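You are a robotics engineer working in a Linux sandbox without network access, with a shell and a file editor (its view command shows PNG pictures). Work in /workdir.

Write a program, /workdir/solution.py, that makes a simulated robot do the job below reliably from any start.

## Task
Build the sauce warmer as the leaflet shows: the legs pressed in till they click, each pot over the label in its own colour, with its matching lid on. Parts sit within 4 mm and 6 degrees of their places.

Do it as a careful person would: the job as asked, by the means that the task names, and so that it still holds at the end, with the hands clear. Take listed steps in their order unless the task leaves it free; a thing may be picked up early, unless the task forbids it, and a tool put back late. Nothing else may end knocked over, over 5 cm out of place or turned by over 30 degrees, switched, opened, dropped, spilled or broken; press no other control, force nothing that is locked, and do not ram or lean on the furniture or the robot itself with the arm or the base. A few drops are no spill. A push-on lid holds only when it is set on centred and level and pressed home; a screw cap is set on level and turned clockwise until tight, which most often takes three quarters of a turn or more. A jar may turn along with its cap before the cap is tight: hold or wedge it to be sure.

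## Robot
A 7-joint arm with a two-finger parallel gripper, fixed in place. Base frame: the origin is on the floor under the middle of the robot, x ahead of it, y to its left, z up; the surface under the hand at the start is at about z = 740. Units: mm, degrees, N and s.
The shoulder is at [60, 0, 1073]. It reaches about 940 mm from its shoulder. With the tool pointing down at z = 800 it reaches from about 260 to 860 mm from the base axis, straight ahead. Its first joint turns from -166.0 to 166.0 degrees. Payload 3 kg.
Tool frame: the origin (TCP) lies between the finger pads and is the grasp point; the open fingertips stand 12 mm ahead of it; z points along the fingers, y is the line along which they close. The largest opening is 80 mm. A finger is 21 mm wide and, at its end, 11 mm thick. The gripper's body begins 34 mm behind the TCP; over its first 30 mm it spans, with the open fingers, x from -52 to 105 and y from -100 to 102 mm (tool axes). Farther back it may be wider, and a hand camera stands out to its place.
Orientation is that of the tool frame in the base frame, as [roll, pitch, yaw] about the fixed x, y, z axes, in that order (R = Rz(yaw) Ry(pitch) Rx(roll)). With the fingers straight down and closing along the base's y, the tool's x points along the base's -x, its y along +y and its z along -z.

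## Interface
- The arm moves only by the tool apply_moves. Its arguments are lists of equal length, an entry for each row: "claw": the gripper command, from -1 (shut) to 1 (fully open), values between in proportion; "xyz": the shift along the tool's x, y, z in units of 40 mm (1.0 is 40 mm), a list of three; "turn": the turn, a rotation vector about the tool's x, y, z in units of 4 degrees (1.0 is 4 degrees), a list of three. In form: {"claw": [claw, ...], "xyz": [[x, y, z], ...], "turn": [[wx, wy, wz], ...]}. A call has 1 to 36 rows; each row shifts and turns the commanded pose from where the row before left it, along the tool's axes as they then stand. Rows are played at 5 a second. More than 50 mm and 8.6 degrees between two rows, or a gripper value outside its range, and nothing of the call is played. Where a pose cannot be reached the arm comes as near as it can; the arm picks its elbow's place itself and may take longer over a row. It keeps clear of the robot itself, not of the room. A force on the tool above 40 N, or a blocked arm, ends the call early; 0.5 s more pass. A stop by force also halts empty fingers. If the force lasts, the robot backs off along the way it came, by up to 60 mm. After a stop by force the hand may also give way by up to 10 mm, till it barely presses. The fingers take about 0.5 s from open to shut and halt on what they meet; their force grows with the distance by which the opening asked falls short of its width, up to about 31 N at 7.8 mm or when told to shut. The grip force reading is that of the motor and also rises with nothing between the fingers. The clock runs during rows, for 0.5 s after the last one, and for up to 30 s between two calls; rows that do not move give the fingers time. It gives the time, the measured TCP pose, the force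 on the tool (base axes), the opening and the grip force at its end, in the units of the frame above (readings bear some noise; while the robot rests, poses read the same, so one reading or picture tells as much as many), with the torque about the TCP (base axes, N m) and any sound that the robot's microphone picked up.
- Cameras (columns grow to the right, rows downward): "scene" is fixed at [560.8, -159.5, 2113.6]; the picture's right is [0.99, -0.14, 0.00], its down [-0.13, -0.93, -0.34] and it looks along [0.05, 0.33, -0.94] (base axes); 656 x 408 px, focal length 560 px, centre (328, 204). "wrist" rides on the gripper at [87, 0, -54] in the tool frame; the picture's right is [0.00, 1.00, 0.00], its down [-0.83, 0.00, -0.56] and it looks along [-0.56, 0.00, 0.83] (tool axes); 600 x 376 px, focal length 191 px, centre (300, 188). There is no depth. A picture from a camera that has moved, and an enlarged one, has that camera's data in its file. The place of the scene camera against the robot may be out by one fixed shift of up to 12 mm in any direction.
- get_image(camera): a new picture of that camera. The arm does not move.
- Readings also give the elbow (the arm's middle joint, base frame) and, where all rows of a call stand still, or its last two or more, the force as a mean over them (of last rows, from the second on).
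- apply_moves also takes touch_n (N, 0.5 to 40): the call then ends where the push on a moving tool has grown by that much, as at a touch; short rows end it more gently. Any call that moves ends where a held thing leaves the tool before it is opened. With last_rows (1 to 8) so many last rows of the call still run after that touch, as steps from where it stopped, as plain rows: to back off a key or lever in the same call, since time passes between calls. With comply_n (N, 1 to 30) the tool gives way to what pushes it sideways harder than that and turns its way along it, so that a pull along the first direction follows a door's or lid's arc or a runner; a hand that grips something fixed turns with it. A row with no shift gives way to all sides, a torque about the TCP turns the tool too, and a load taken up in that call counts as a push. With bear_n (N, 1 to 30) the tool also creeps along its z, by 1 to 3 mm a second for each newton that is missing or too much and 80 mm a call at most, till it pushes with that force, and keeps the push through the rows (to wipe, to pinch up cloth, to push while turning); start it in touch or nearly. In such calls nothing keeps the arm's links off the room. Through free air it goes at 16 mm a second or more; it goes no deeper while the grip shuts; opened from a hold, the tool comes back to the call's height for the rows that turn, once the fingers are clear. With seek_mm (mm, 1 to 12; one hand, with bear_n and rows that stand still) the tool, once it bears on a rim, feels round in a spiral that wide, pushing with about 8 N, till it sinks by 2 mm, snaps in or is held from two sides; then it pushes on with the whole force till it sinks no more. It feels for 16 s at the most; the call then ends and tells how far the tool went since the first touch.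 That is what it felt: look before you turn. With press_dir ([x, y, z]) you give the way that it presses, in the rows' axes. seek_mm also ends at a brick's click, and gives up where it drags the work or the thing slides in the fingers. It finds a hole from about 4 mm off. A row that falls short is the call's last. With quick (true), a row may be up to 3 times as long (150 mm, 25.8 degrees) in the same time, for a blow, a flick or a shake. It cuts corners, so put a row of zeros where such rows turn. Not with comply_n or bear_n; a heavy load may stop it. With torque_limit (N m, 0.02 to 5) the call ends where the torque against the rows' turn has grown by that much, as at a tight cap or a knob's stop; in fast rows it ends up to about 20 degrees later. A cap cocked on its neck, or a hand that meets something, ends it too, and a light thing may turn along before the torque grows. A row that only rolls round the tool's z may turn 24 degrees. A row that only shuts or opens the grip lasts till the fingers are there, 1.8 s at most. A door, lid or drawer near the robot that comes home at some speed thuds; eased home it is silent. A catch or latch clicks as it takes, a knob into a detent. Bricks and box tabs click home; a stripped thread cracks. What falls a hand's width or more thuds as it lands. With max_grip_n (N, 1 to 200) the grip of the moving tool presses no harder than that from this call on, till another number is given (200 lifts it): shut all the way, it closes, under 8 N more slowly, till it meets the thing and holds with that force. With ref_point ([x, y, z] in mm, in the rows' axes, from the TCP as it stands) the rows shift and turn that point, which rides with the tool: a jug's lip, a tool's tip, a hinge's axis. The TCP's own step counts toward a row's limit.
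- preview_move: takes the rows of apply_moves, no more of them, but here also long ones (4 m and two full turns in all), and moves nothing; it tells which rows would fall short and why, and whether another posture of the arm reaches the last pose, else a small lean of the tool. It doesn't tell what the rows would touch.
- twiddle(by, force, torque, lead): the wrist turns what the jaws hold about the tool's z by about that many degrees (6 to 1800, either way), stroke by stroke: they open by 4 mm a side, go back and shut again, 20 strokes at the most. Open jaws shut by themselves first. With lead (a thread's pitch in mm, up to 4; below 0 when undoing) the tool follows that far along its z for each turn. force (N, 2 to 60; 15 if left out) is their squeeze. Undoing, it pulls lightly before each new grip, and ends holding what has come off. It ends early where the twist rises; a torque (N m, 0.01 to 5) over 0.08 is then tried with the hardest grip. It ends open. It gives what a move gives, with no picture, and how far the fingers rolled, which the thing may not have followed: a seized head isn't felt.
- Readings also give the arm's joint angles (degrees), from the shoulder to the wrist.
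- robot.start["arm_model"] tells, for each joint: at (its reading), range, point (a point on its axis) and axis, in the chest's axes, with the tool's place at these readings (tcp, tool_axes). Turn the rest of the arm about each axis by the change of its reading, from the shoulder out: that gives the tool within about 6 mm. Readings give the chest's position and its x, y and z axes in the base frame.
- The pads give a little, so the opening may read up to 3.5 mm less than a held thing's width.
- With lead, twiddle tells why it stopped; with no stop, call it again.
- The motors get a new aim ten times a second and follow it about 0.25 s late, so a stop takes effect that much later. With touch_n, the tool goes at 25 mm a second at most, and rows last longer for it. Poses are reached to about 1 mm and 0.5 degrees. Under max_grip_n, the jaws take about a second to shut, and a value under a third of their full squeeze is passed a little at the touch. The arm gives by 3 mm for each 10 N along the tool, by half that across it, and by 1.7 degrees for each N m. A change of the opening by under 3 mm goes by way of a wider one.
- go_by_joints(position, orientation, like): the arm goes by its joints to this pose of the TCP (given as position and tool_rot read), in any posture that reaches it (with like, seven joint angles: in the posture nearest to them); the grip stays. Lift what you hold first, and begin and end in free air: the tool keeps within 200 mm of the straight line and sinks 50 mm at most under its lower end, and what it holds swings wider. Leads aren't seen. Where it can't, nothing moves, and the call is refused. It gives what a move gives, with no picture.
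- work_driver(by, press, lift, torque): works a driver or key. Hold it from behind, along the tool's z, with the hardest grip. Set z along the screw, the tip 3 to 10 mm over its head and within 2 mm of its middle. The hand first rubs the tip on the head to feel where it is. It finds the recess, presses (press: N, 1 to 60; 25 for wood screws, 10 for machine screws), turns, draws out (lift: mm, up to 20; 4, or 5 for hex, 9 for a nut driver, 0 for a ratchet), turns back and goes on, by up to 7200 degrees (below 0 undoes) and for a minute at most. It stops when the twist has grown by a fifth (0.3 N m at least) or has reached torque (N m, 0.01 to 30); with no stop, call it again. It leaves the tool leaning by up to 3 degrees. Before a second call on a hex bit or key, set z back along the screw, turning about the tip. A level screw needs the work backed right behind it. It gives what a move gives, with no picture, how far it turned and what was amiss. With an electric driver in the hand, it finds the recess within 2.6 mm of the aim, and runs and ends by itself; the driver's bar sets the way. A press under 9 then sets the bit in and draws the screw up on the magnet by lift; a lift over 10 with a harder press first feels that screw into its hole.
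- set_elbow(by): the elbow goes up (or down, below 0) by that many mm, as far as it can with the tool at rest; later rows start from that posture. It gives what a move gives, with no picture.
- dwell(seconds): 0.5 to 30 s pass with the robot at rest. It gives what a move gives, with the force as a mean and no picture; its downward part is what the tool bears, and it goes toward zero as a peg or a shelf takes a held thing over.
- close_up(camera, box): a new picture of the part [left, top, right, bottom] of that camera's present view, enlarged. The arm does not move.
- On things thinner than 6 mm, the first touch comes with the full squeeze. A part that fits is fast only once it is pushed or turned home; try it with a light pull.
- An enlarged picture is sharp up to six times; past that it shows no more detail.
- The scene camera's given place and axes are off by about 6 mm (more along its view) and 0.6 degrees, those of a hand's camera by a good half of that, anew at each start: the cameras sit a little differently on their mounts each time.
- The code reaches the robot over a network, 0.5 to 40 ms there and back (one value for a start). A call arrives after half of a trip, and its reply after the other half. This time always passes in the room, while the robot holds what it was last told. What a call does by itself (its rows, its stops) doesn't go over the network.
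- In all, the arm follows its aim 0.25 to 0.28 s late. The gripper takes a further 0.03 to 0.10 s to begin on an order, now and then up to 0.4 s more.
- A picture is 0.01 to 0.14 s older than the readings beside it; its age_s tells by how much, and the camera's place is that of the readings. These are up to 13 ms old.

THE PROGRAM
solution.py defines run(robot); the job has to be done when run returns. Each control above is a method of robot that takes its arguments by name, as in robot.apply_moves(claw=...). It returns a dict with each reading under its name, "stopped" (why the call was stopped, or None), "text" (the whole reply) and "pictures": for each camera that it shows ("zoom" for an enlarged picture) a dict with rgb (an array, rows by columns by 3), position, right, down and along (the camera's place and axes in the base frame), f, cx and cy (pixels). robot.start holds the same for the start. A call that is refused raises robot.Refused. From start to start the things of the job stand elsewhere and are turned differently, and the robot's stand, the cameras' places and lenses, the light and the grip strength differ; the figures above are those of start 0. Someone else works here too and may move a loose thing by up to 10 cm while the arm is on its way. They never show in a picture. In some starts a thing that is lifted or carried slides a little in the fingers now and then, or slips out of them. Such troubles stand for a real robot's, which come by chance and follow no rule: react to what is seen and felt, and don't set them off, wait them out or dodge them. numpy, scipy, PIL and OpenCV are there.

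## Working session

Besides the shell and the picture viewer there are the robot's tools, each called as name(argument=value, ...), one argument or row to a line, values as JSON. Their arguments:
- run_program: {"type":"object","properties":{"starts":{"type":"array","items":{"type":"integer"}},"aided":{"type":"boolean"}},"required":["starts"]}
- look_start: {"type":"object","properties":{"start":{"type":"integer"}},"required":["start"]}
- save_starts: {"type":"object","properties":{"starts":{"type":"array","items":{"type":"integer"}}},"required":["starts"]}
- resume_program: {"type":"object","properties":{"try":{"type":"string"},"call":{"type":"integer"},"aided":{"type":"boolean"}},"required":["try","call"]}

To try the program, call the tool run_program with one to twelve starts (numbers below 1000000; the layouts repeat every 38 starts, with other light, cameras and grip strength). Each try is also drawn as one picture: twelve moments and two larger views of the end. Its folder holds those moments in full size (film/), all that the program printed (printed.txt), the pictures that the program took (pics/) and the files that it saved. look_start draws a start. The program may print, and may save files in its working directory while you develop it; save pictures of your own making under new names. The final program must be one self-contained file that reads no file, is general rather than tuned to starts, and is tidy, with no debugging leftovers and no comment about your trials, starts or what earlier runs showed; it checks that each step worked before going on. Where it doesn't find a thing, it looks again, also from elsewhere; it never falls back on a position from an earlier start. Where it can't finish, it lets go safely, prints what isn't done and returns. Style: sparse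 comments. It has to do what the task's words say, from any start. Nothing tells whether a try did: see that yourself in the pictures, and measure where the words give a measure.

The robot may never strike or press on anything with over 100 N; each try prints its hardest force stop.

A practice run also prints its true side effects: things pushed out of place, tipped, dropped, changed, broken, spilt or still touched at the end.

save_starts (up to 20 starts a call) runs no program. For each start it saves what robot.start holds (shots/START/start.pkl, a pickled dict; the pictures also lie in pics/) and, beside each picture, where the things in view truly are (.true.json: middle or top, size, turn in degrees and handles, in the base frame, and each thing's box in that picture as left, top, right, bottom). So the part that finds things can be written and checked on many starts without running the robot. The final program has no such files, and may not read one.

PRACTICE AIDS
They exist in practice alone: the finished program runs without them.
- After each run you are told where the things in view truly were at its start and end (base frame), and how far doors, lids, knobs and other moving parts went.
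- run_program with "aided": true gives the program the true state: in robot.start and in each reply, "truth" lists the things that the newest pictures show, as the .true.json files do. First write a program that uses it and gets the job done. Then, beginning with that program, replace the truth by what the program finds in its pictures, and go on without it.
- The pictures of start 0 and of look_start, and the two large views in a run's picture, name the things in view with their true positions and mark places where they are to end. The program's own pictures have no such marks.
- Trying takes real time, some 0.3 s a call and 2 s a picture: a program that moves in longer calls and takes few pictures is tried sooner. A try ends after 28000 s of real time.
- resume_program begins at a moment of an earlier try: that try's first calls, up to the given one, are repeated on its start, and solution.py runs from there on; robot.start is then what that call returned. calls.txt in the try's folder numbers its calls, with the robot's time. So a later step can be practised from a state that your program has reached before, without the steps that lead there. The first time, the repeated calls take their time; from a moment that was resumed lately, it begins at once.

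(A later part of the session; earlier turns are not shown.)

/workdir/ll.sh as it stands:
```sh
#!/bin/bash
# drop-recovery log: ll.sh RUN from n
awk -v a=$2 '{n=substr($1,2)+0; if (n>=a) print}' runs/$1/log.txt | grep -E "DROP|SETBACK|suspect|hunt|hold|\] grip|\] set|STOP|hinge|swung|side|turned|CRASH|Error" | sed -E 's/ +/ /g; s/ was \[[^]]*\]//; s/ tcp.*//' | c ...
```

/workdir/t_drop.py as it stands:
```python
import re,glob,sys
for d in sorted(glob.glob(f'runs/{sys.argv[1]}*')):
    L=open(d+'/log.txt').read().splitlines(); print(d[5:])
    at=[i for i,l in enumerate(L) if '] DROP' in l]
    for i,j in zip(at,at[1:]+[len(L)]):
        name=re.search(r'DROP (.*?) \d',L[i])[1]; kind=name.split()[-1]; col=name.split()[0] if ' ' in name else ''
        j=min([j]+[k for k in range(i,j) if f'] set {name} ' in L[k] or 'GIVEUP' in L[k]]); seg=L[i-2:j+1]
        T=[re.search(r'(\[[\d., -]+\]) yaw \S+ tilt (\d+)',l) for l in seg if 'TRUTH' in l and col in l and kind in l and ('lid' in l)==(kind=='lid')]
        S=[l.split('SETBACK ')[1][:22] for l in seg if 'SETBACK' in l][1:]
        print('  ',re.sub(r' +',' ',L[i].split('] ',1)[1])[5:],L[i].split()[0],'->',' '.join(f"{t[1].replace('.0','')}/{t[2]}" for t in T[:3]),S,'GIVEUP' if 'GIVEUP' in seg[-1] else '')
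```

run_program(
  starts=[175,176,178,179,180,181,182,183],
  aided=true,
)

```text
start 175: the program ran to its end; ended at 611 s after 365 calls; force stops 0; side effects: none; picture: runs/044_start175/film.png
truly, at the start (base frame, mm): slate base middle [446.0, 474.0, 751.0], turned -41.0 degrees; warmer plate middle [209.0, 718.0, 758.0], turned 45.0 degrees; tealight middle [601.0, 63.0, 748.0], turned -42.0 degrees; red sauce pot middle [586.0, 535.0, 765.0], turned 39.0 degrees; red pot lid middle [742.0, 325.0, 759.0], turned 135.0 degrees; tealight middle [282.0, 394.0, 748.0], turned 76.0 degrees; black sauce pot middle [822.0, 391.0, 765.0], turned 150.0 degrees; black pot lid middle [402.0, 328.0, 755.0], turned 32.0 degrees; tealight middle [656.0, 355.0, 752.0], turned -164.0 degrees; pink sauce pot middle [561.0, 182.0, 769.0], turned -151.0 degrees; pink pot lid middle [808.0, 290.0, 759.0], turned 49.0 degrees; warmer leg middle [223.0, 576.0, 800.0], turned 135.0 degrees; warmer leg middle [265.0, 619.0, 800.0], turned 135.0 degrees; warmer leg middle [308.0, 661.0, 800.0], turned 135.0 degrees; warmer leg middle [350.0, 704.0, 800.0], turned 135.0 degrees; green leg tray middle [233.0, 693.0, 753.0], turned -45.0 degrees
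truly, at the end (base frame, mm): slate base middle [446.0, 474.0, 751.0], turned -41.0 degrees; warmer plate middle [209.0, 718.0, 758.0], turned 45.0 degrees; tealight middle [513.0, 427.0, 764.0], turned -8.0 degrees; red sauce pot middle [587.0, 537.0, 765.0], turned 38.0 degrees; red pot lid middle [742.0, 325.0, 759.0], turned 135.0 degrees; tealight middle [388.0, 534.0, 764.0], turned 76.0 degrees; black sauce pot middle [822.0, 391.0, 765.0], turned 150.0 degrees; black pot lid middle [402.0, 328.0, 755.0], turned 32.0 degrees; tealight middle [451.0, 480.0, 764.0], turned -139.0 degrees; pink sauce pot middle [561.0, 182.0, 769.0], turned -151.0 degrees; pink pot lid middle [808.0, 290.0, 759.0], turned 49.0 degrees; warmer leg middle [335.0, 535.0, 800.0], turned 20.0 degrees; warmer leg middle [379.0, 587.0, 800.0], turned 125.0 degrees; warmer leg middle [285.0, 403.0, 746.0], turned -28.0 degrees; warmer leg middle [350.0, 704.0, 800.0], turned 135.0 degrees; green leg tray middle [233.0, 693.0, 753.0], turned -45.0 degrees
gave up ('leg', 2)
Not done: leg 3, leg 4

start 176: the program ran to its end; ended at 863 s after 571 calls; force stops 0; side effects: none; picture: runs/044_start176/film.png
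truly, at the start (base frame, mm): slate base middle [528.0, 409.0, 751.0], turned -46.0 degrees; warmer plate middle [260.0, 648.0, 758.0], turned 49.0 degrees; tealight middle [655.0, 466.0, 748.0], turned -161.0 degrees; red sauce pot middle [653.0, 148.0, 769.0], turned -168.0 degrees; red pot lid middle [882.0, 189.0, 759.0], turned -115.0 degrees; tealight middle [725.0, 57.0, 752.0], turned -2.0 degrees; black sauce pot middle [872.0, 345.0, 765.0], turned -56.0 degrees; black pot lid middle [422.0, 293.0, 755.0], turned -53.0 degrees; tealight middle [522.0, 219.0, 748.0], turned 180.0 degrees; pink sauce pot middle [831.0, 44.0, 765.0], turned -42.0 degrees; pink pot lid middle [702.0, 224.0, 759.0], turned 41.0 degrees; warmer leg middle [284.0, 508.0, 800.0], turned 139.0 degrees; warmer leg middle [324.0, 553.0, 800.0], turned 139.0 degrees; warmer leg middle [363.0, 599.0, 800.0], turned 139.0 degrees; warmer leg middle [402.0, 644.0, 800.0], turned 139.0 degrees; green pot tray middle [750.0, 177.0, 747.0], turned -45.0 degrees
truly, at the end (base frame, mm): slate base middle [528.0, 409.0, 751.0], turned -46.0 degrees; warmer plate middle [260.0, 648.0, 758.0], turned 49.0 degrees; tealight middle [534.0, 415.0, 764.0], turned -158.0 degrees; red sauce pot middle [653.0, 148.0, 769.0], turned -168.0 degrees; red pot lid middle [882.0, 189.0, 759.0], turned -115.0 degrees; tealight middle [591.0, 355.0, 764.0], turned 27.0 degrees; black sauce pot middle [479.0, 213.0, 765.0], turned -142.0 degrees; pink sauce pot middle [831.0, 44.0, 765.0], turned -42.0 degrees; pink pot lid middle [702.0, 224.0, 759.0], turned 41.0 degrees; warmer leg middle [266.0, 515.0, 801.0], turned 163.0 degrees; warmer leg middle [324.0, 553.0, 800.0], turned 139.0 degrees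; warmer leg middle [402.0, 644.0, 800.0], turned 139.0 degrees; green leg tray middle [287.0, 625.0, 753.0], turned -41.0 degrees
gave up ('leg', 0)
Not done: leg 1, leg 2, leg 3, leg 4

start 178: the program ran to its end; ended at 1052 s after 585 calls; force stops 0; side effects: none; picture: runs/044_start178/film.png
truly, at the start (base frame, mm): slate base middle [610.0, -15.0, 751.0], turned 170.0 degrees; warmer plate middle [609.0, 306.0, 758.0], turned 3.0 degrees; tealight middle [755.0, -176.0, 748.0], turned -76.0 degrees; red sauce pot middle [443.0, -177.0, 765.0], turned 13.0 degrees; red pot lid middle [645.0, -529.0, 755.0], turned 8.0 degrees; tealight middle [511.0, -312.0, 752.0], turned 170.0 degrees; black sauce pot middle [818.0, -418.0, 765.0], turned 157.0 degrees; black pot lid middle [522.0, -415.0, 759.0], turned -60.0 degrees; tealight middle [666.0, -304.0, 752.0], turned -123.0 degrees; pink sauce pot middle [571.0, -160.0, 765.0], turned -29.0 degrees; pink pot lid middle [608.0, -424.0, 759.0], turned -141.0 degrees; warmer leg middle [525.0, 192.0, 800.0], turned 93.0 degrees; warmer leg middle [585.0, 195.0, 800.0], turned 93.0 degrees; warmer leg middle [645.0, 198.0, 800.0], turned 93.0 degrees; warmer leg middle [705.0, 202.0, 800.0], turned 93.0 degrees; green pot tray middle [605.0, -355.0, 747.0], turned -90.0 degrees
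truly, at the end (base frame, mm): slate base middle [610.0, -15.0, 751.0], turned 170.0 degrees; warmer plate middle [609.0, 307.0, 759.0], turned 3.0 degrees; tealight middle [528.0, -9.0, 764.0], turned -62.0 degrees; red sauce pot middle [443.0, -177.0, 765.0], turned 13.0 degrees; red pot lid middle [645.0, -529.0, 755.0], turned 8.0 degrees; tealight middle [689.0, -38.0, 764.0], turned 179.0 degrees; black sauce pot middle [818.0, -418.0, 765.0], turned 157.0 degrees; black pot lid middle [522.0, -415.0, 759.0], turned -61.0 degrees; tealight middle [608.0, -24.0, 764.0], turned -98.0 degrees; pink sauce pot middle [571.0, -160.0, 765.0], turned -29.0 degrees; pink pot lid middle [608.0, -424.0, 759.0], turned -141.0 degrees; warmer leg middle [736.0, -13.0, 800.0], turned 70.0 degrees; warmer leg middle [724.0, -80.0, 800.0], turned 89.0 degrees; warmer leg middle [603.0, 223.0, 767.0], turned -87.0 degrees; warmer leg middle [493.0, 32.0, 800.0], turned 78.0 degrees; green leg tray middle [611.0, 272.0, 753.0], turned -87.0 degrees
gave up ('leg', 3)
Not done: leg 4

start 179: the program ran to its end; ended at 535 s after 331 calls; force stops 0; side effects: none; picture: runs/044_start179/film.png
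truly, at the start (base frame, mm): slate base middle [477.0, 327.0, 751.0], turned -47.0 degrees; warmer plate middle [196.0, 584.0, 758.0], turned 49.0 degrees; tealight middle [403.0, 233.0, 748.0], turned 142.0 degrees; red sauce pot middle [829.0, 265.0, 765.0], turned 42.0 degrees; red pot lid middle [712.0, 190.0, 759.0], turned -8.0 degrees; tealight middle [526.0, 462.0, 748.0], turned 152.0 degrees; black sauce pot middle [805.0, 100.0, 769.0], turned 125.0 degrees; black pot lid middle [573.0, 127.0, 759.0], turned 41.0 degrees; tealight middle [596.0, 402.0, 748.0], turned 106.0 degrees; pink sauce pot middle [667.0, -111.0, 765.0], turned -103.0 degrees; pink pot lid middle [713.0, 45.0, 759.0], turned 119.0 degrees; warmer leg middle [220.0, 444.0, 800.0], turned 139.0 degrees; warmer leg middle [260.0, 489.0, 800.0], turned 139.0 degrees; warmer leg middle [299.0, 534.0, 800.0], turned 139.0 degrees; warmer leg middle [338.0, 580.0, 800.0], turned 139.0 degrees; green pot tray middle [679.0, 106.0, 747.0], turned -45.0 degrees
truly, at the end (base frame, mm): slate base middle [477.0, 327.0, 751.0], turned -47.0 degrees; warmer plate middle [196.0, 583.0, 758.0], turned 49.0 degrees; tealight middle [427.0, 392.0, 764.0], turned 159.0 degrees; red sauce pot middle [829.0, 265.0, 765.0], turned 42.0 degrees; red pot lid middle [712.0, 190.0, 759.0], turned -8.0 degrees; tealight middle [483.0, 333.0, 764.0], turned 145.0 degrees; black sauce pot middle [805.0, 100.0, 769.0], turned 125.0 degrees; black pot lid middle [573.0, 127.0, 759.0], turned 41.0 degrees; tealight middle [539.0, 272.0, 764.0], turned 99.0 degrees; pink sauce pot middle [667.0, -111.0, 765.0], turned -103.0 degrees; pink pot lid middle [713.0, 45.0, 759.0], turned 119.0 degrees; warmer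 leg middle [255.0, 435.0, 796.0], turned 135.0 degrees; warmer leg middle [260.0, 489.0, 800.0], turned 139.0 degrees; warmer leg middle [299.0, 534.0, 800.0], turned 139.0 degrees; warmer leg middle [338.0, 580.0, 800.0], turned 139.0 degrees; green leg tray middle [222.0, 561.0, 753.0], turned -41.0 degrees
gave up ('leg', 0)
Not done: leg 1, leg 2, leg 3, leg 4

start 180: the program ran to its end; ended at 462 s after 303 calls; force stops 0; side effects: none; picture: runs/044_start180/film.png
truly, at the start (base frame, mm): slate base middle [369.0, 381.0, 751.0], turned -42.0 degrees; warmer plate middle [137.0, 633.0, 758.0], turned 53.0 degrees; tealight middle [418.0, 535.0, 748.0], turned 107.0 degrees; red sauce pot middle [648.0, 226.0, 769.0], turned 136.0 degrees; red pot lid middle [489.0, 134.0, 759.0], turned 138.0 degrees; tealight middle [526.0, 465.0, 748.0], turned 3.0 degrees; black sauce pot middle [809.0, 157.0, 765.0], turned -101.0 degrees; black pot lid middle [599.0, 388.0, 755.0], turned -59.0 degrees; tealight middle [761.0, 307.0, 748.0], turned -148.0 degrees; pink sauce pot middle [710.0, 16.0, 765.0], turned -109.0 degrees; pink pot lid middle [603.0, 76.0, 759.0], turned -141.0 degrees; warmer leg middle [171.0, 495.0, 800.0], turned 143.0 degrees; warmer leg middle [207.0, 543.0, 800.0], turned 143.0 degrees; warmer leg middle [243.0, 591.0, 800.0], turned 143.0 degrees; warmer leg middle [279.0, 639.0, 800.0], turned 143.0 degrees; green pot tray middle [608.0, 177.0, 747.0], turned -45.0 degrees
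truly, at the end (base frame, mm): slate base middle [369.0, 381.0, 751.0], turned -42.0 degrees; warmer plate middle [137.0, 633.0, 758.0], turned 53.0 degrees; tealight middle [314.0, 441.0, 764.0], turned 110.0 degrees; red sauce pot middle [648.0, 226.0, 769.0], turned 136.0 degrees; red pot lid middle [489.0, 134.0, 759.0], turned 138.0 degrees; tealight middle [375.0, 386.0, 764.0], turned 6.0 degrees; black sauce pot middle [809.0, 157.0, 765.0], turned -101.0 degrees; black pot lid middle [599.0, 388.0, 755.0], turned -59.0 degrees; tealight middle [437.0, 332.0, 764.0], turned -129.0 degrees; pink sauce pot middle [710.0, 16.0, 765.0], turned -109.0 degrees; pink pot lid middle [603.0, 76.0, 759.0], turned -141.0 degrees; warmer leg middle [259.0, 444.0, 800.0], turned 134.0 degrees; warmer leg middle [304.0, 495.0, 800.0], turned 131.0 degrees; warmer leg middle [498.0, 275.0, 746.0], turned -22.0 degrees; warmer leg middle [445.0, 280.0, 800.0], turned 106.0 degrees; green pot tray middle [608.0, 177.0, 747.0], turned -45.0 degrees
gave up ('leg', 3)
Not done: leg 4

start 181: the program ran to its end; ended at 491 s after 296 calls; force stops 0; side effects: wm leg0 on the floor; picture: runs/044_start181/film.png
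truly, at the start (base frame, mm): slate base middle [359.0, 536.0, 751.0], turned 45.0 degrees; warmer plate middle [127.0, 728.0, 758.0], turned 48.0 degrees; tealight middle [736.0, 425.0, 748.0], turned 109.0 degrees; red sauce pot middle [760.0, 176.0, 765.0], turned 158.0 degrees; red pot lid middle [487.0, 200.0, 759.0], turned -50.0 degrees; tealight middle [670.0, 228.0, 752.0], turned 161.0 degrees; black sauce pot middle [733.0, 298.0, 769.0], turned -118.0 degrees; black pot lid middle [544.0, 522.0, 755.0], turned -85.0 degrees; tealight middle [669.0, 96.0, 748.0], turned -170.0 degrees; pink sauce pot middle [396.0, 384.0, 765.0], turned -48.0 degrees; pink pot lid middle [406.0, 278.0, 755.0], turned 103.0 degrees; warmer leg middle [148.0, 588.0, 800.0], turned 138.0 degrees; warmer leg middle [188.0, 632.0, 800.0], turned 138.0 degrees; warmer leg middle [228.0, 677.0, 800.0], turned 138.0 degrees; warmer leg middle [268.0, 721.0, 800.0], turned 138.0 degrees; green leg tray middle [153.0, 705.0, 753.0], turned -42.0 degrees
truly, at the end (base frame, mm): slate base middle [359.0, 536.0, 751.0], turned 45.0 degrees; warmer plate middle [127.0, 728.0, 758.0], turned 48.0 degrees; tealight middle [411.0, 600.0, 764.0], turned 139.0 degrees; red sauce pot middle [760.0, 176.0, 765.0], turned 158.0 degrees; red pot lid middle [487.0, 200.0, 759.0], turned -50.0 degrees; tealight middle [294.0, 485.0, 764.0], turned -157.0 degrees; black sauce pot middle [733.0, 298.0, 769.0], turned -118.0 degrees; black pot lid middle [544.0, 522.0, 755.0], turned -85.0 degrees; tealight middle [353.0, 542.0, 764.0], turned -116.0 degrees; pink sauce pot middle [396.0, 384.0, 765.0], turned -48.0 degrees; pink pot lid middle [406.0, 278.0, 755.0], turned 103.0 degrees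; warmer leg middle [219.0, 244.0, 6.0], turned 79.0 degrees; warmer leg middle [188.0, 632.0, 800.0], turned 138.0 degrees; warmer leg middle [228.0, 677.0, 800.0], turned 138.0 degrees; warmer leg middle [268.0, 721.0, 800.0], turned 138.0 degrees; warmer leaflet middle [616.0, 692.0, 873.0], turned -45.0 degrees
gave up ('leg', 0)
Not done: leg 1, leg 2, leg 3, leg 4

start 182: the program ran to its end; ended at 467 s after 302 calls; force stops 1, the hardest at 40 N; side effects: none; picture: runs/044_start182/film.png
truly, at the start (base frame, mm): slate base middle [404.0, 444.0, 751.0], turned 145.0 degrees; warmer plate middle [155.0, 707.0, 758.0], turned 33.0 degrees; tealight middle [738.0, 294.0, 752.0], turned -42.0 degrees; red sauce pot middle [774.0, 237.0, 769.0], turned 131.0 degrees; red pot lid middle [709.0, 163.0, 759.0], turned -148.0 degrees; tealight middle [540.0, 507.0, 748.0], turned 167.0 degrees; black sauce pot middle [602.0, 453.0, 765.0], turned -106.0 degrees; black pot lid middle [544.0, 127.0, 759.0], turned 105.0 degrees; tealight middle [374.0, 284.0, 748.0], turned -112.0 degrees; pink sauce pot middle [625.0, 89.0, 769.0], turned 135.0 degrees; pink pot lid middle [732.0, 71.0, 755.0], turned -51.0 degrees; warmer leg middle [140.0, 566.0, 800.0], turned 123.0 degrees; warmer leg middle [190.0, 599.0, 800.0], turned 123.0 degrees; warmer leg middle [240.0, 631.0, 800.0], turned 123.0 degrees; warmer leg middle [290.0, 664.0, 800.0], turned 123.0 degrees; green pot tray middle [643.0, 212.0, 747.0], turned -45.0 degrees
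truly, at the end (base frame, mm): slate base middle [404.0, 444.0, 751.0], turned 145.0 degrees; warmer plate middle [155.0, 707.0, 758.0], turned 33.0 degrees; tealight middle [332.0, 483.0, 764.0], turned 3.0 degrees; red sauce pot middle [774.0, 237.0, 769.0], turned 131.0 degrees; red pot lid middle [709.0, 163.0, 759.0], turned -148.0 degrees; tealight middle [399.0, 437.0, 764.0], turned 172.0 degrees; black sauce pot middle [602.0, 453.0, 765.0], turned -106.0 degrees; black pot lid middle [544.0, 127.0, 759.0], turned 105.0 degrees; tealight middle [467.0, 391.0, 764.0], turned -111.0 degrees; pink sauce pot middle [625.0, 89.0, 769.0], turned 135.0 degrees; pink pot lid middle [732.0, 71.0, 755.0], turned -51.0 degrees; warmer leg middle [482.0, 338.0, 800.0], turned 81.0 degrees; warmer leg middle [521.0, 394.0, 800.0], turned 86.0 degrees; warmer leg middle [316.0, 535.0, 800.0], turned 111.0 degrees; warmer leg middle [278.0, 479.0, 800.0], turned 116.0 degrees; green leg tray middle [174.0, 678.0, 753.0], turned -57.0 degrees
Done.

start 183: the program ran to its end; ended at 732 s after 402 calls; force stops 0; side effects: none; picture: runs/044_start183/film.png
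truly, at the start (base frame, mm): slate base middle [452.0, 488.0, 751.0], turned 123.0 degrees; warmer plate middle [197.0, 738.0, 758.0], turned 40.0 degrees; tealight middle [629.0, 190.0, 752.0], turned 39.0 degrees; red sauce pot middle [842.0, 383.0, 765.0], turned 40.0 degrees; red pot lid middle [742.0, 325.0, 759.0], turned 135.0 degrees; tealight middle [590.0, 268.0, 752.0], turned 111.0 degrees; black sauce pot middle [773.0, 226.0, 769.0], turned -179.0 degrees; black pot lid middle [388.0, 344.0, 755.0], turned -97.0 degrees; tealight middle [436.0, 267.0, 748.0], turned -10.0 degrees; pink sauce pot middle [699.0, 39.0, 765.0], turned -128.0 degrees; pink pot lid middle [672.0, 255.0, 759.0], turned 135.0 degrees; warmer leg middle [199.0, 596.0, 800.0], turned 130.0 degrees; warmer leg middle [245.0, 634.0, 800.0], turned 130.0 degrees; warmer leg middle [291.0, 673.0, 800.0], turned 130.0 degrees; warmer leg middle [337.0, 711.0, 800.0], turned 130.0 degrees; green pot tray middle [679.0, 247.0, 747.0], turned -45.0 degrees
truly, at the end (base frame, mm): slate base middle [452.0, 488.0, 751.0], turned 123.0 degrees; warmer plate middle [197.0, 738.0, 758.0], turned 40.0 degrees; tealight middle [445.0, 483.0, 764.0], turned 72.0 degrees; red sauce pot middle [842.0, 383.0, 765.0], turned 40.0 degrees; red pot lid middle [742.0, 325.0, 759.0], turned 135.0 degrees; tealight middle [399.0, 552.0, 764.0], turned 144.0 degrees; black sauce pot middle [773.0, 226.0, 769.0], turned -179.0 degrees; black pot lid middle [388.0, 344.0, 755.0], turned -97.0 degrees; tealight middle [490.0, 414.0, 764.0], turned -2.0 degrees; pink sauce pot middle [699.0, 39.0, 765.0], turned -128.0 degrees; pink pot lid middle [672.0, 255.0, 759.0], turned 135.0 degrees;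 warmer leg middle [255.0, 556.0, 755.0], turned -103.0 degrees; warmer leg middle [245.0, 634.0, 800.0], turned 130.0 degrees; warmer leg middle [291.0, 673.0, 800.0], turned 130.0 degrees; warmer leg middle [337.0, 711.0, 800.0], turned 130.0 degrees; green leg tray middle [220.0, 711.0, 753.0], turned -50.0 degrees
gave up ('leg', 0)
Not done: leg 1, leg 2, leg 3, leg 4
```

```bash
cd /workdir && python3 t_drop.py 044 | cut -c1-260
```

```text
044_start175
   leg 3 of 6 [334.99 536.18 871.9 ] [100 -> [346, 527, 768]/90 [269, 424, 746]/90 [] 
   leg 9 of 14 [500.72 469.25 883.5 ] [184 -> [581, 498, 746]/90 [290, 402, 746]/90 [272, 378, 746]/90 ["the leg couldn't be st", "the leg couldn't be st"] 
   leg 9 of 12 [425.04 444.49 899. ] [319 -> [455, 441, 772]/85 [285, 403, 746]/90 ["the leg couldn't be st"] GIVEUP
044_start176
   leg 2 of 7 [368.85 492.56 872.89] [111 -> [404, 473, 768]/90 [352, 379, 746]/90 [391, 522, 764]/98 [] 
   leg 6 of 9 [424.23 481.41 889. ] [159 -> [391, 522, 764]/98 [271, 473, 768]/77 [333, 357, 746]/90 ['the leg sits badly in '] 
044_start178
   leg 2 of 10 [589.27 137.02 872.5 ] [163 -> [603, 223, 767]/114 [] 
044_start179
   leg 1 of 8 [272.5 429.59 872.8 ] [106 -> [255, 435, 796]/0 ["the leg isn't where it", "the leg isn't where it", "the leg wasn't gripped", "the leg isn't where it"] GIVEUP
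044_start180
   leg 0 of 6 [231.92 531.16 873.85] [115 ->  [] 
   leg 12 of 15 [445.29 279.52 882. ] [159 -> [498, 267, 764]/97 [509, 271, 755]/80 [498, 275, 746]/90 [] 
044_start181
   leg 5 of 10 [252.72 470.58 871.4 ] [102 -> [259, 434, 768]/90 [307, 318, 746]/90 [497, 423, 746]/90 ["the leg doesn't stay p"] 
   leg 9 of 11 [301.37 447.55 891.31] [236 -> [251, 386, 756]/98 [236, 268, 388]/121 [219, 244, 6]/90 ["the leg wasn't gripped", "the leg wasn't gripped"] GIVEUP
044_start182
   leg 1 of 7 [270.92 593.29 872.3 ] [129 -> [245, 552, 761]/87 [267, 353, 746]/90 [267, 507, 767]/101 [] 
   leg 4 of 7 [313.2 509.5 899. ] [174 -> [267, 507, 767]/101 [269, 351, 746]/90 [149, 521, 762]/71 ['the leg sits badly in '] 
044_start183
   leg 0 of 16 [222.55 580.42 873.95] [94 -> [255, 555, 756]/100 [255, 556, 755]/103 ["the leg isn't where it", "the leg isn't where it", "the leg isn't where it", "the leg isn't where it"] GIVEUP
```

```bash
cd /workdir && ./ll.sh 044_start175 184 60 | grep -v "suspect"; echo; ./ll.sh 044_start179 106 24
```

```text
[184 263s] DROP leg 9 of 14 [500.72 469.25 883.5 ]
[184 263s] SETBACK dropped on purpose
[208 300s] hunt leg 0.58 [580.64 497.98 743.84] 89.79 -46.15
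[215 317s] hunt leg 0.57 [580.67 497.88 744.57] 89.13 -46.45
[222 333s] hunt leg 0.57 [580.79 497.95 744.61] 89.17 -46.50
[222 333s] grip leg 3.86 tilt -15.00 [648.78 -99.38] 28
[226 348s] hinge [ 0.95 -1.16 -1.41] gap 16.40
[226 348s] SETBACK the leg couldn't be stood up
[252 389s] hunt leg 0.56 [581.33 498.49 744.57] 88.15 -45.85
[260 407s] hunt leg 0.56 [580.97 498.56 744.09] 89.08 -45.27
[267 423s] hunt leg 0.56 [581.15 498.41 744.14] 88.11 -45.55
[267 423s] grip leg 3.60 tilt 15.00 [650.63 79.79] 22
[273 441s] side grip [-0.84 0.72 -0.38] gap 11.00
[277 451s] turned up 89.88 [ 0.85 -0.12 -2.81] [289.52 401.83 740. ]
[279 454s] grip leg 0.00 tilt -0.00 [426.57 0.33] 28
[283 462s] hinge [ 0.3 0.68 -0.11] gap 11.40
[284 465s] STOP stopped in row 14: the held thing left the tool; the commanded pose is now the measured one
[284 465s] SETBACK the leg couldn't be stood up
[308 501s] hunt leg 0.68 [272.19 378.52 745.74] 90.31 60.71
[308 501s] grip leg 0.00 tilt -0.00 [398.43 0.02] 28
[314 516s] hinge [-1.16 0.77 -0.65] gap 11.50
[315 520s] swung [243.1 328.4 831.3] gap 11.50
[318 523s] hold leg 0.84 [-11.41 -0.1 -10.66] [ 0.01 6.97 -0. ]
[319 528s] DROP leg 9 of 12 [425.04 444.49 899. ]
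[319 528s] SETBACK dropped on purpose
[343 563s] hunt leg 0.81 [454.79 440.5 771.77] 85.35 -5.59
[343 563s] grip leg 2.35 tilt -0.00 [524.96 51.9 ] 30
[349 580s] side grip [0.16 0.62 0.82] gap 11.10
[354 589s] turned up 90.05 [-0.89 0.44 1.82] [289.52 401.83 740. ]
[356 592s] grip leg 2.99 tilt 15.00 [ 385.2 -179.66] 28
[361 605s] hinge [ 0.29 1.19 -1.56] gap 11.40
[362 606s] STOP stopped in row 5: the held thing left the tool; the commanded pose is now the measured one
[362 606s] SETBACK the leg couldn't be stood up

[106 134s] DROP leg 1 of 8 [272.5 429.59 872.8 ]
[106 134s] SETBACK dropped on purpose
[123 156s] suspect leg 0.22 [258.52 445.55] 742.00
[132 170s] hunt leg 0.42 [385.08 348.48 782.56] 96.22 -47.96
[132 170s] suspect black lid 0.45 [575.35 123.5 ] 742.00
[139 188s] hunt black lid 0.77 [573.4 127.76 758.33] 1.54 -1.27
[150 211s] suspect leg 0.22 [258.52 445.55] 742.00
[158 227s] hunt leg 0.38 [383.64 347.36 784.59] 93.77 -51.06
[158 227s] grip leg 0.03 tilt -0.00 [386.72 0.99] 28
[161 234s] SETBACK the leg isn't where it was
[180 258s] suspect leg 0.25 [1099.61 902.77] 742.00
[189 272s] hunt leg 0.44 [385.2 348.68 784.6 ] 93.86 -47.64
[189 272s] suspect black lid 0.45 [575.92 122.84] 742.00
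[196 289s] hunt black lid 0.74 [573.23 127.43 758.62] 1.77 -68.92
[208 313s] suspect leg 0.25 [1099.61 902.77] 742.00
[216 329s] hunt leg 0.39 [372.35 355.42 764.53] 80.53 -48.68
[216 329s] grip leg 0.03 tilt -0.00 [386.82 0.97] 28
[219 337s] SETBACK the leg isn't where it was
[238 361s] suspect leg 0.39 [1044.89 844.04] 742.00
[238 361s] hunt leg 0.00 [1044.89 844.04 792. ] 0.00 0.00
[238 361s] suspect leg 0.39 [1126.21 936.53] 742.00
[238 361s] hunt leg 0.00 [1126.21 936.53 792. ] 0.00 0.00
[238 361s] suspect leg 0.35 [1055.07 792.07] 742.00
[238 361s] hunt leg 0.00 [1055.07 792.07 792. ] 0.00 0.00
```

```bash
cd /workdir && ./ll.sh 044_start183 94 12; echo; ./ll.sh 044_start178 163 400 | grep -v suspect | tail -22 | head -16; echo;  ./ll.sh 044_start180 159 30| grep -v suspect;  echo;  ./ll.sh 044_start181 102 60| grep -v suspect | head -30
```

```text
[94 133s] DROP leg 0 of 16 [222.55 580.42 873.95]
[94 133s] SETBACK dropped on purpose
[111 156s] suspect leg 0.77 [251.62 558.46] 742.00
[117 167s] hunt leg 0.37 [273.19 594. 753.37] 96.87 42.50
[117 167s] suspect leg 0.77 [251.38 558.55] 742.00
[124 183s] hunt leg 0.33 [274.6 591.91 751.7 ] 93.32 41.70
[124 183s] suspect leg 0.77 [251.38 558.55] 742.00
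[131 199s] hunt leg 0.34 [273.55 590.59 751.97] 90.16 -140.30
[142 221s] suspect leg 0.77 [251.29 558.54] 742.00
[150 237s] hunt leg 0.35 [271.51 597.26 739.84] 92.79 40.51
[150 237s] suspect leg 0.77 [251.29 558.54] 742.00
[158 255s] hunt leg 0.37 [279.76 605.89 736.29] 87.60 38.35

[393 672s] hunt leg 0.23 [746.39 -52.43 748.44] 79.32 -89.21
[412 710s] hunt leg 0.22 [746.65 -51.09 747.56] 79.81 -89.16
[419 726s] hunt leg 0.35 [758.99 -41.97 762.84] 87.30 -101.09
[426 742s] hunt leg 0.26 [755.72 -58.21 761.43] 99.24 -99.61
[426 742s] grip leg 0.21 tilt -0.00 [474.72 2.15] 28
[429 751s] SETBACK the leg isn't where it was
[455 790s] hunt leg 0.26 [ 312.34 -211.29 801.05] 95.03 76.52
[463 806s] hunt leg 0.29 [758.87 -43.49 760.84] 81.65 -101.92
[470 822s] hunt leg 0.23 [752.01 -52.25 742.4 ] 104.96 -93.25
[489 861s] hunt leg 0.22 [752.73 -47.43 742.18] 108.03 -92.16
[496 877s] hunt leg 0.21 [753.12 -46.71 741.63] 108.19 -92.37
[503 893s] hunt leg 0.23 [746.66 -50.87 744.84] 79.97 -88.74
[503 893s] grip leg 0.21 tilt -0.00 [474.66 2.1 ] 28
[506 901s] SETBACK the leg isn't where it was
[531 936s] hunt leg 0.23 [752.89 -50.59 740.39] 107.95 -92.74
[538 953s] hunt leg 0.35 [742.78 -62.82 761.48] 104.39 -98.55

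[159 209s] DROP leg 12 of 15 [445.29 279.52 882. ]
[159 209s] SETBACK dropped on purpose
[184 246s] hunt leg 0.76 [499.02 274.36 745.14] 90.12 -111.89
[184 246s] grip leg 0.02 tilt -0.00 [589.74 -1.89] 28
[194 266s] hold leg 0.72 [ 0.6 0.32 -20.13] [ 0.13 -0.47 -0. ]
[196 268s] hold leg 0.80 [-0.27 0.19 -0.36] [0.32 0.17 0. ]
[200 273s] set leg True [-0.45 0.05 0.51] True
[203 276s] SETBACK there is no room to grip the leg
[228 316s] hunt leg 0.75 [498.94 274.43 745.06] 90.15 -111.87
[228 316s] SETBACK there is no room to grip the leg
[252 359s] hunt leg 0.72 [498.79 274.14 745.14] 90.12 -111.90
[252 359s] SETBACK there is no room to grip the leg
[275 403s] hunt leg 0.72 [498.97 274.06 745.43] 89.84 -111.97
[275 403s] SETBACK there is no room to grip the leg
[300 449s] hunt leg 0.74 [498.82 274.29 745.15] 90.09 -111.89
[300 449s] SETBACK there is no room to grip the leg

[102 144s] DROP leg 5 of 10 [252.72 470.58 871.4 ]
[102 144s] SETBACK dropped on purpose
[125 177s] hunt leg 0.85 [259.38 434.39 767.84] 90.44 -65.11
[125 177s] grip leg 4.47 tilt 15.00 [462.64 -41.35] 30
[129 189s] side grip [ 0.8 -0.08 -0.69] gap 10.90
[133 198s] turned up 90.14 [-0.88 0.19 -2.07] [307.8 317.91 740. ]
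[135 201s] grip leg 2.01 tilt 15.00 [347.02 -71.48] 30
[140 210s] side grip [-0.11 0.05 0.21] gap 10.80
[144 216s] turned up 90.14 [-0.33 0.63 -2.17] [307.8 317.91 740. ]
[146 220s] grip leg 2.02 tilt 15.00 [347.73 -71.53] 30
[150 227s] side grip [-0.33 0.18 0.47] gap 10.80
[154 234s] turned up 89.84 [-0.35 -0.19 -2.57] [307.8 317.91 740. ]
[156 237s] grip leg 2.04 tilt 15.00 [347.15 -71.59] 30
[160 245s] side grip [-0.07 0.86 0.45] gap 11.00
[164 252s] turned up 89.84 [ 0.43 0.41 -2.56] [307.8 317.91 740. ]
[166 255s] grip leg 2.04 tilt 15.00 [347.86 -71.67] 30
[170 262s] side grip [ 0.57 0.85 -0. ] gap 10.40
[174 269s] turned up 89.94 [ 0.53 0.01 -2.76] [307.8 317.91 740. ]
[176 272s] SETBACK the leg doesn't stay put
[200 307s] hunt leg 0.57 [308.68 318.38 744.19] 89.79 -40.36
[207 323s] hunt leg 0.52 [308.73 318.09 744.21] 89.79 -40.46
[214 338s] hunt leg 0.55 [308.74 317.89 744.94] 89.00 -41.08
[214 338s] grip leg 2.26 tilt 15.00 [349.09 -71.37] 30
[220 353s] side grip [ 0.83 -0.36 -1.99] gap 10.70
[224 362s] turned up 89.69 [ 0.42 0.99 -3.95] [496.8 422.91 740. ]
[226 366s] grip leg 2.08 tilt 15.00 [550.02 -1.18] 28
[231 375s] hinge [ 1.6 -0.07 -1.27] gap 11.60
[232 379s] swung [538.6 465. 832.9] gap 11.70
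[235 382s] hold leg 0.61 [47.34 -0.28 15.36] [ 0.62 -33.19 0.17]
[236 388s] DROP leg 9 of 11 [301.37 447.55 891.31]
```

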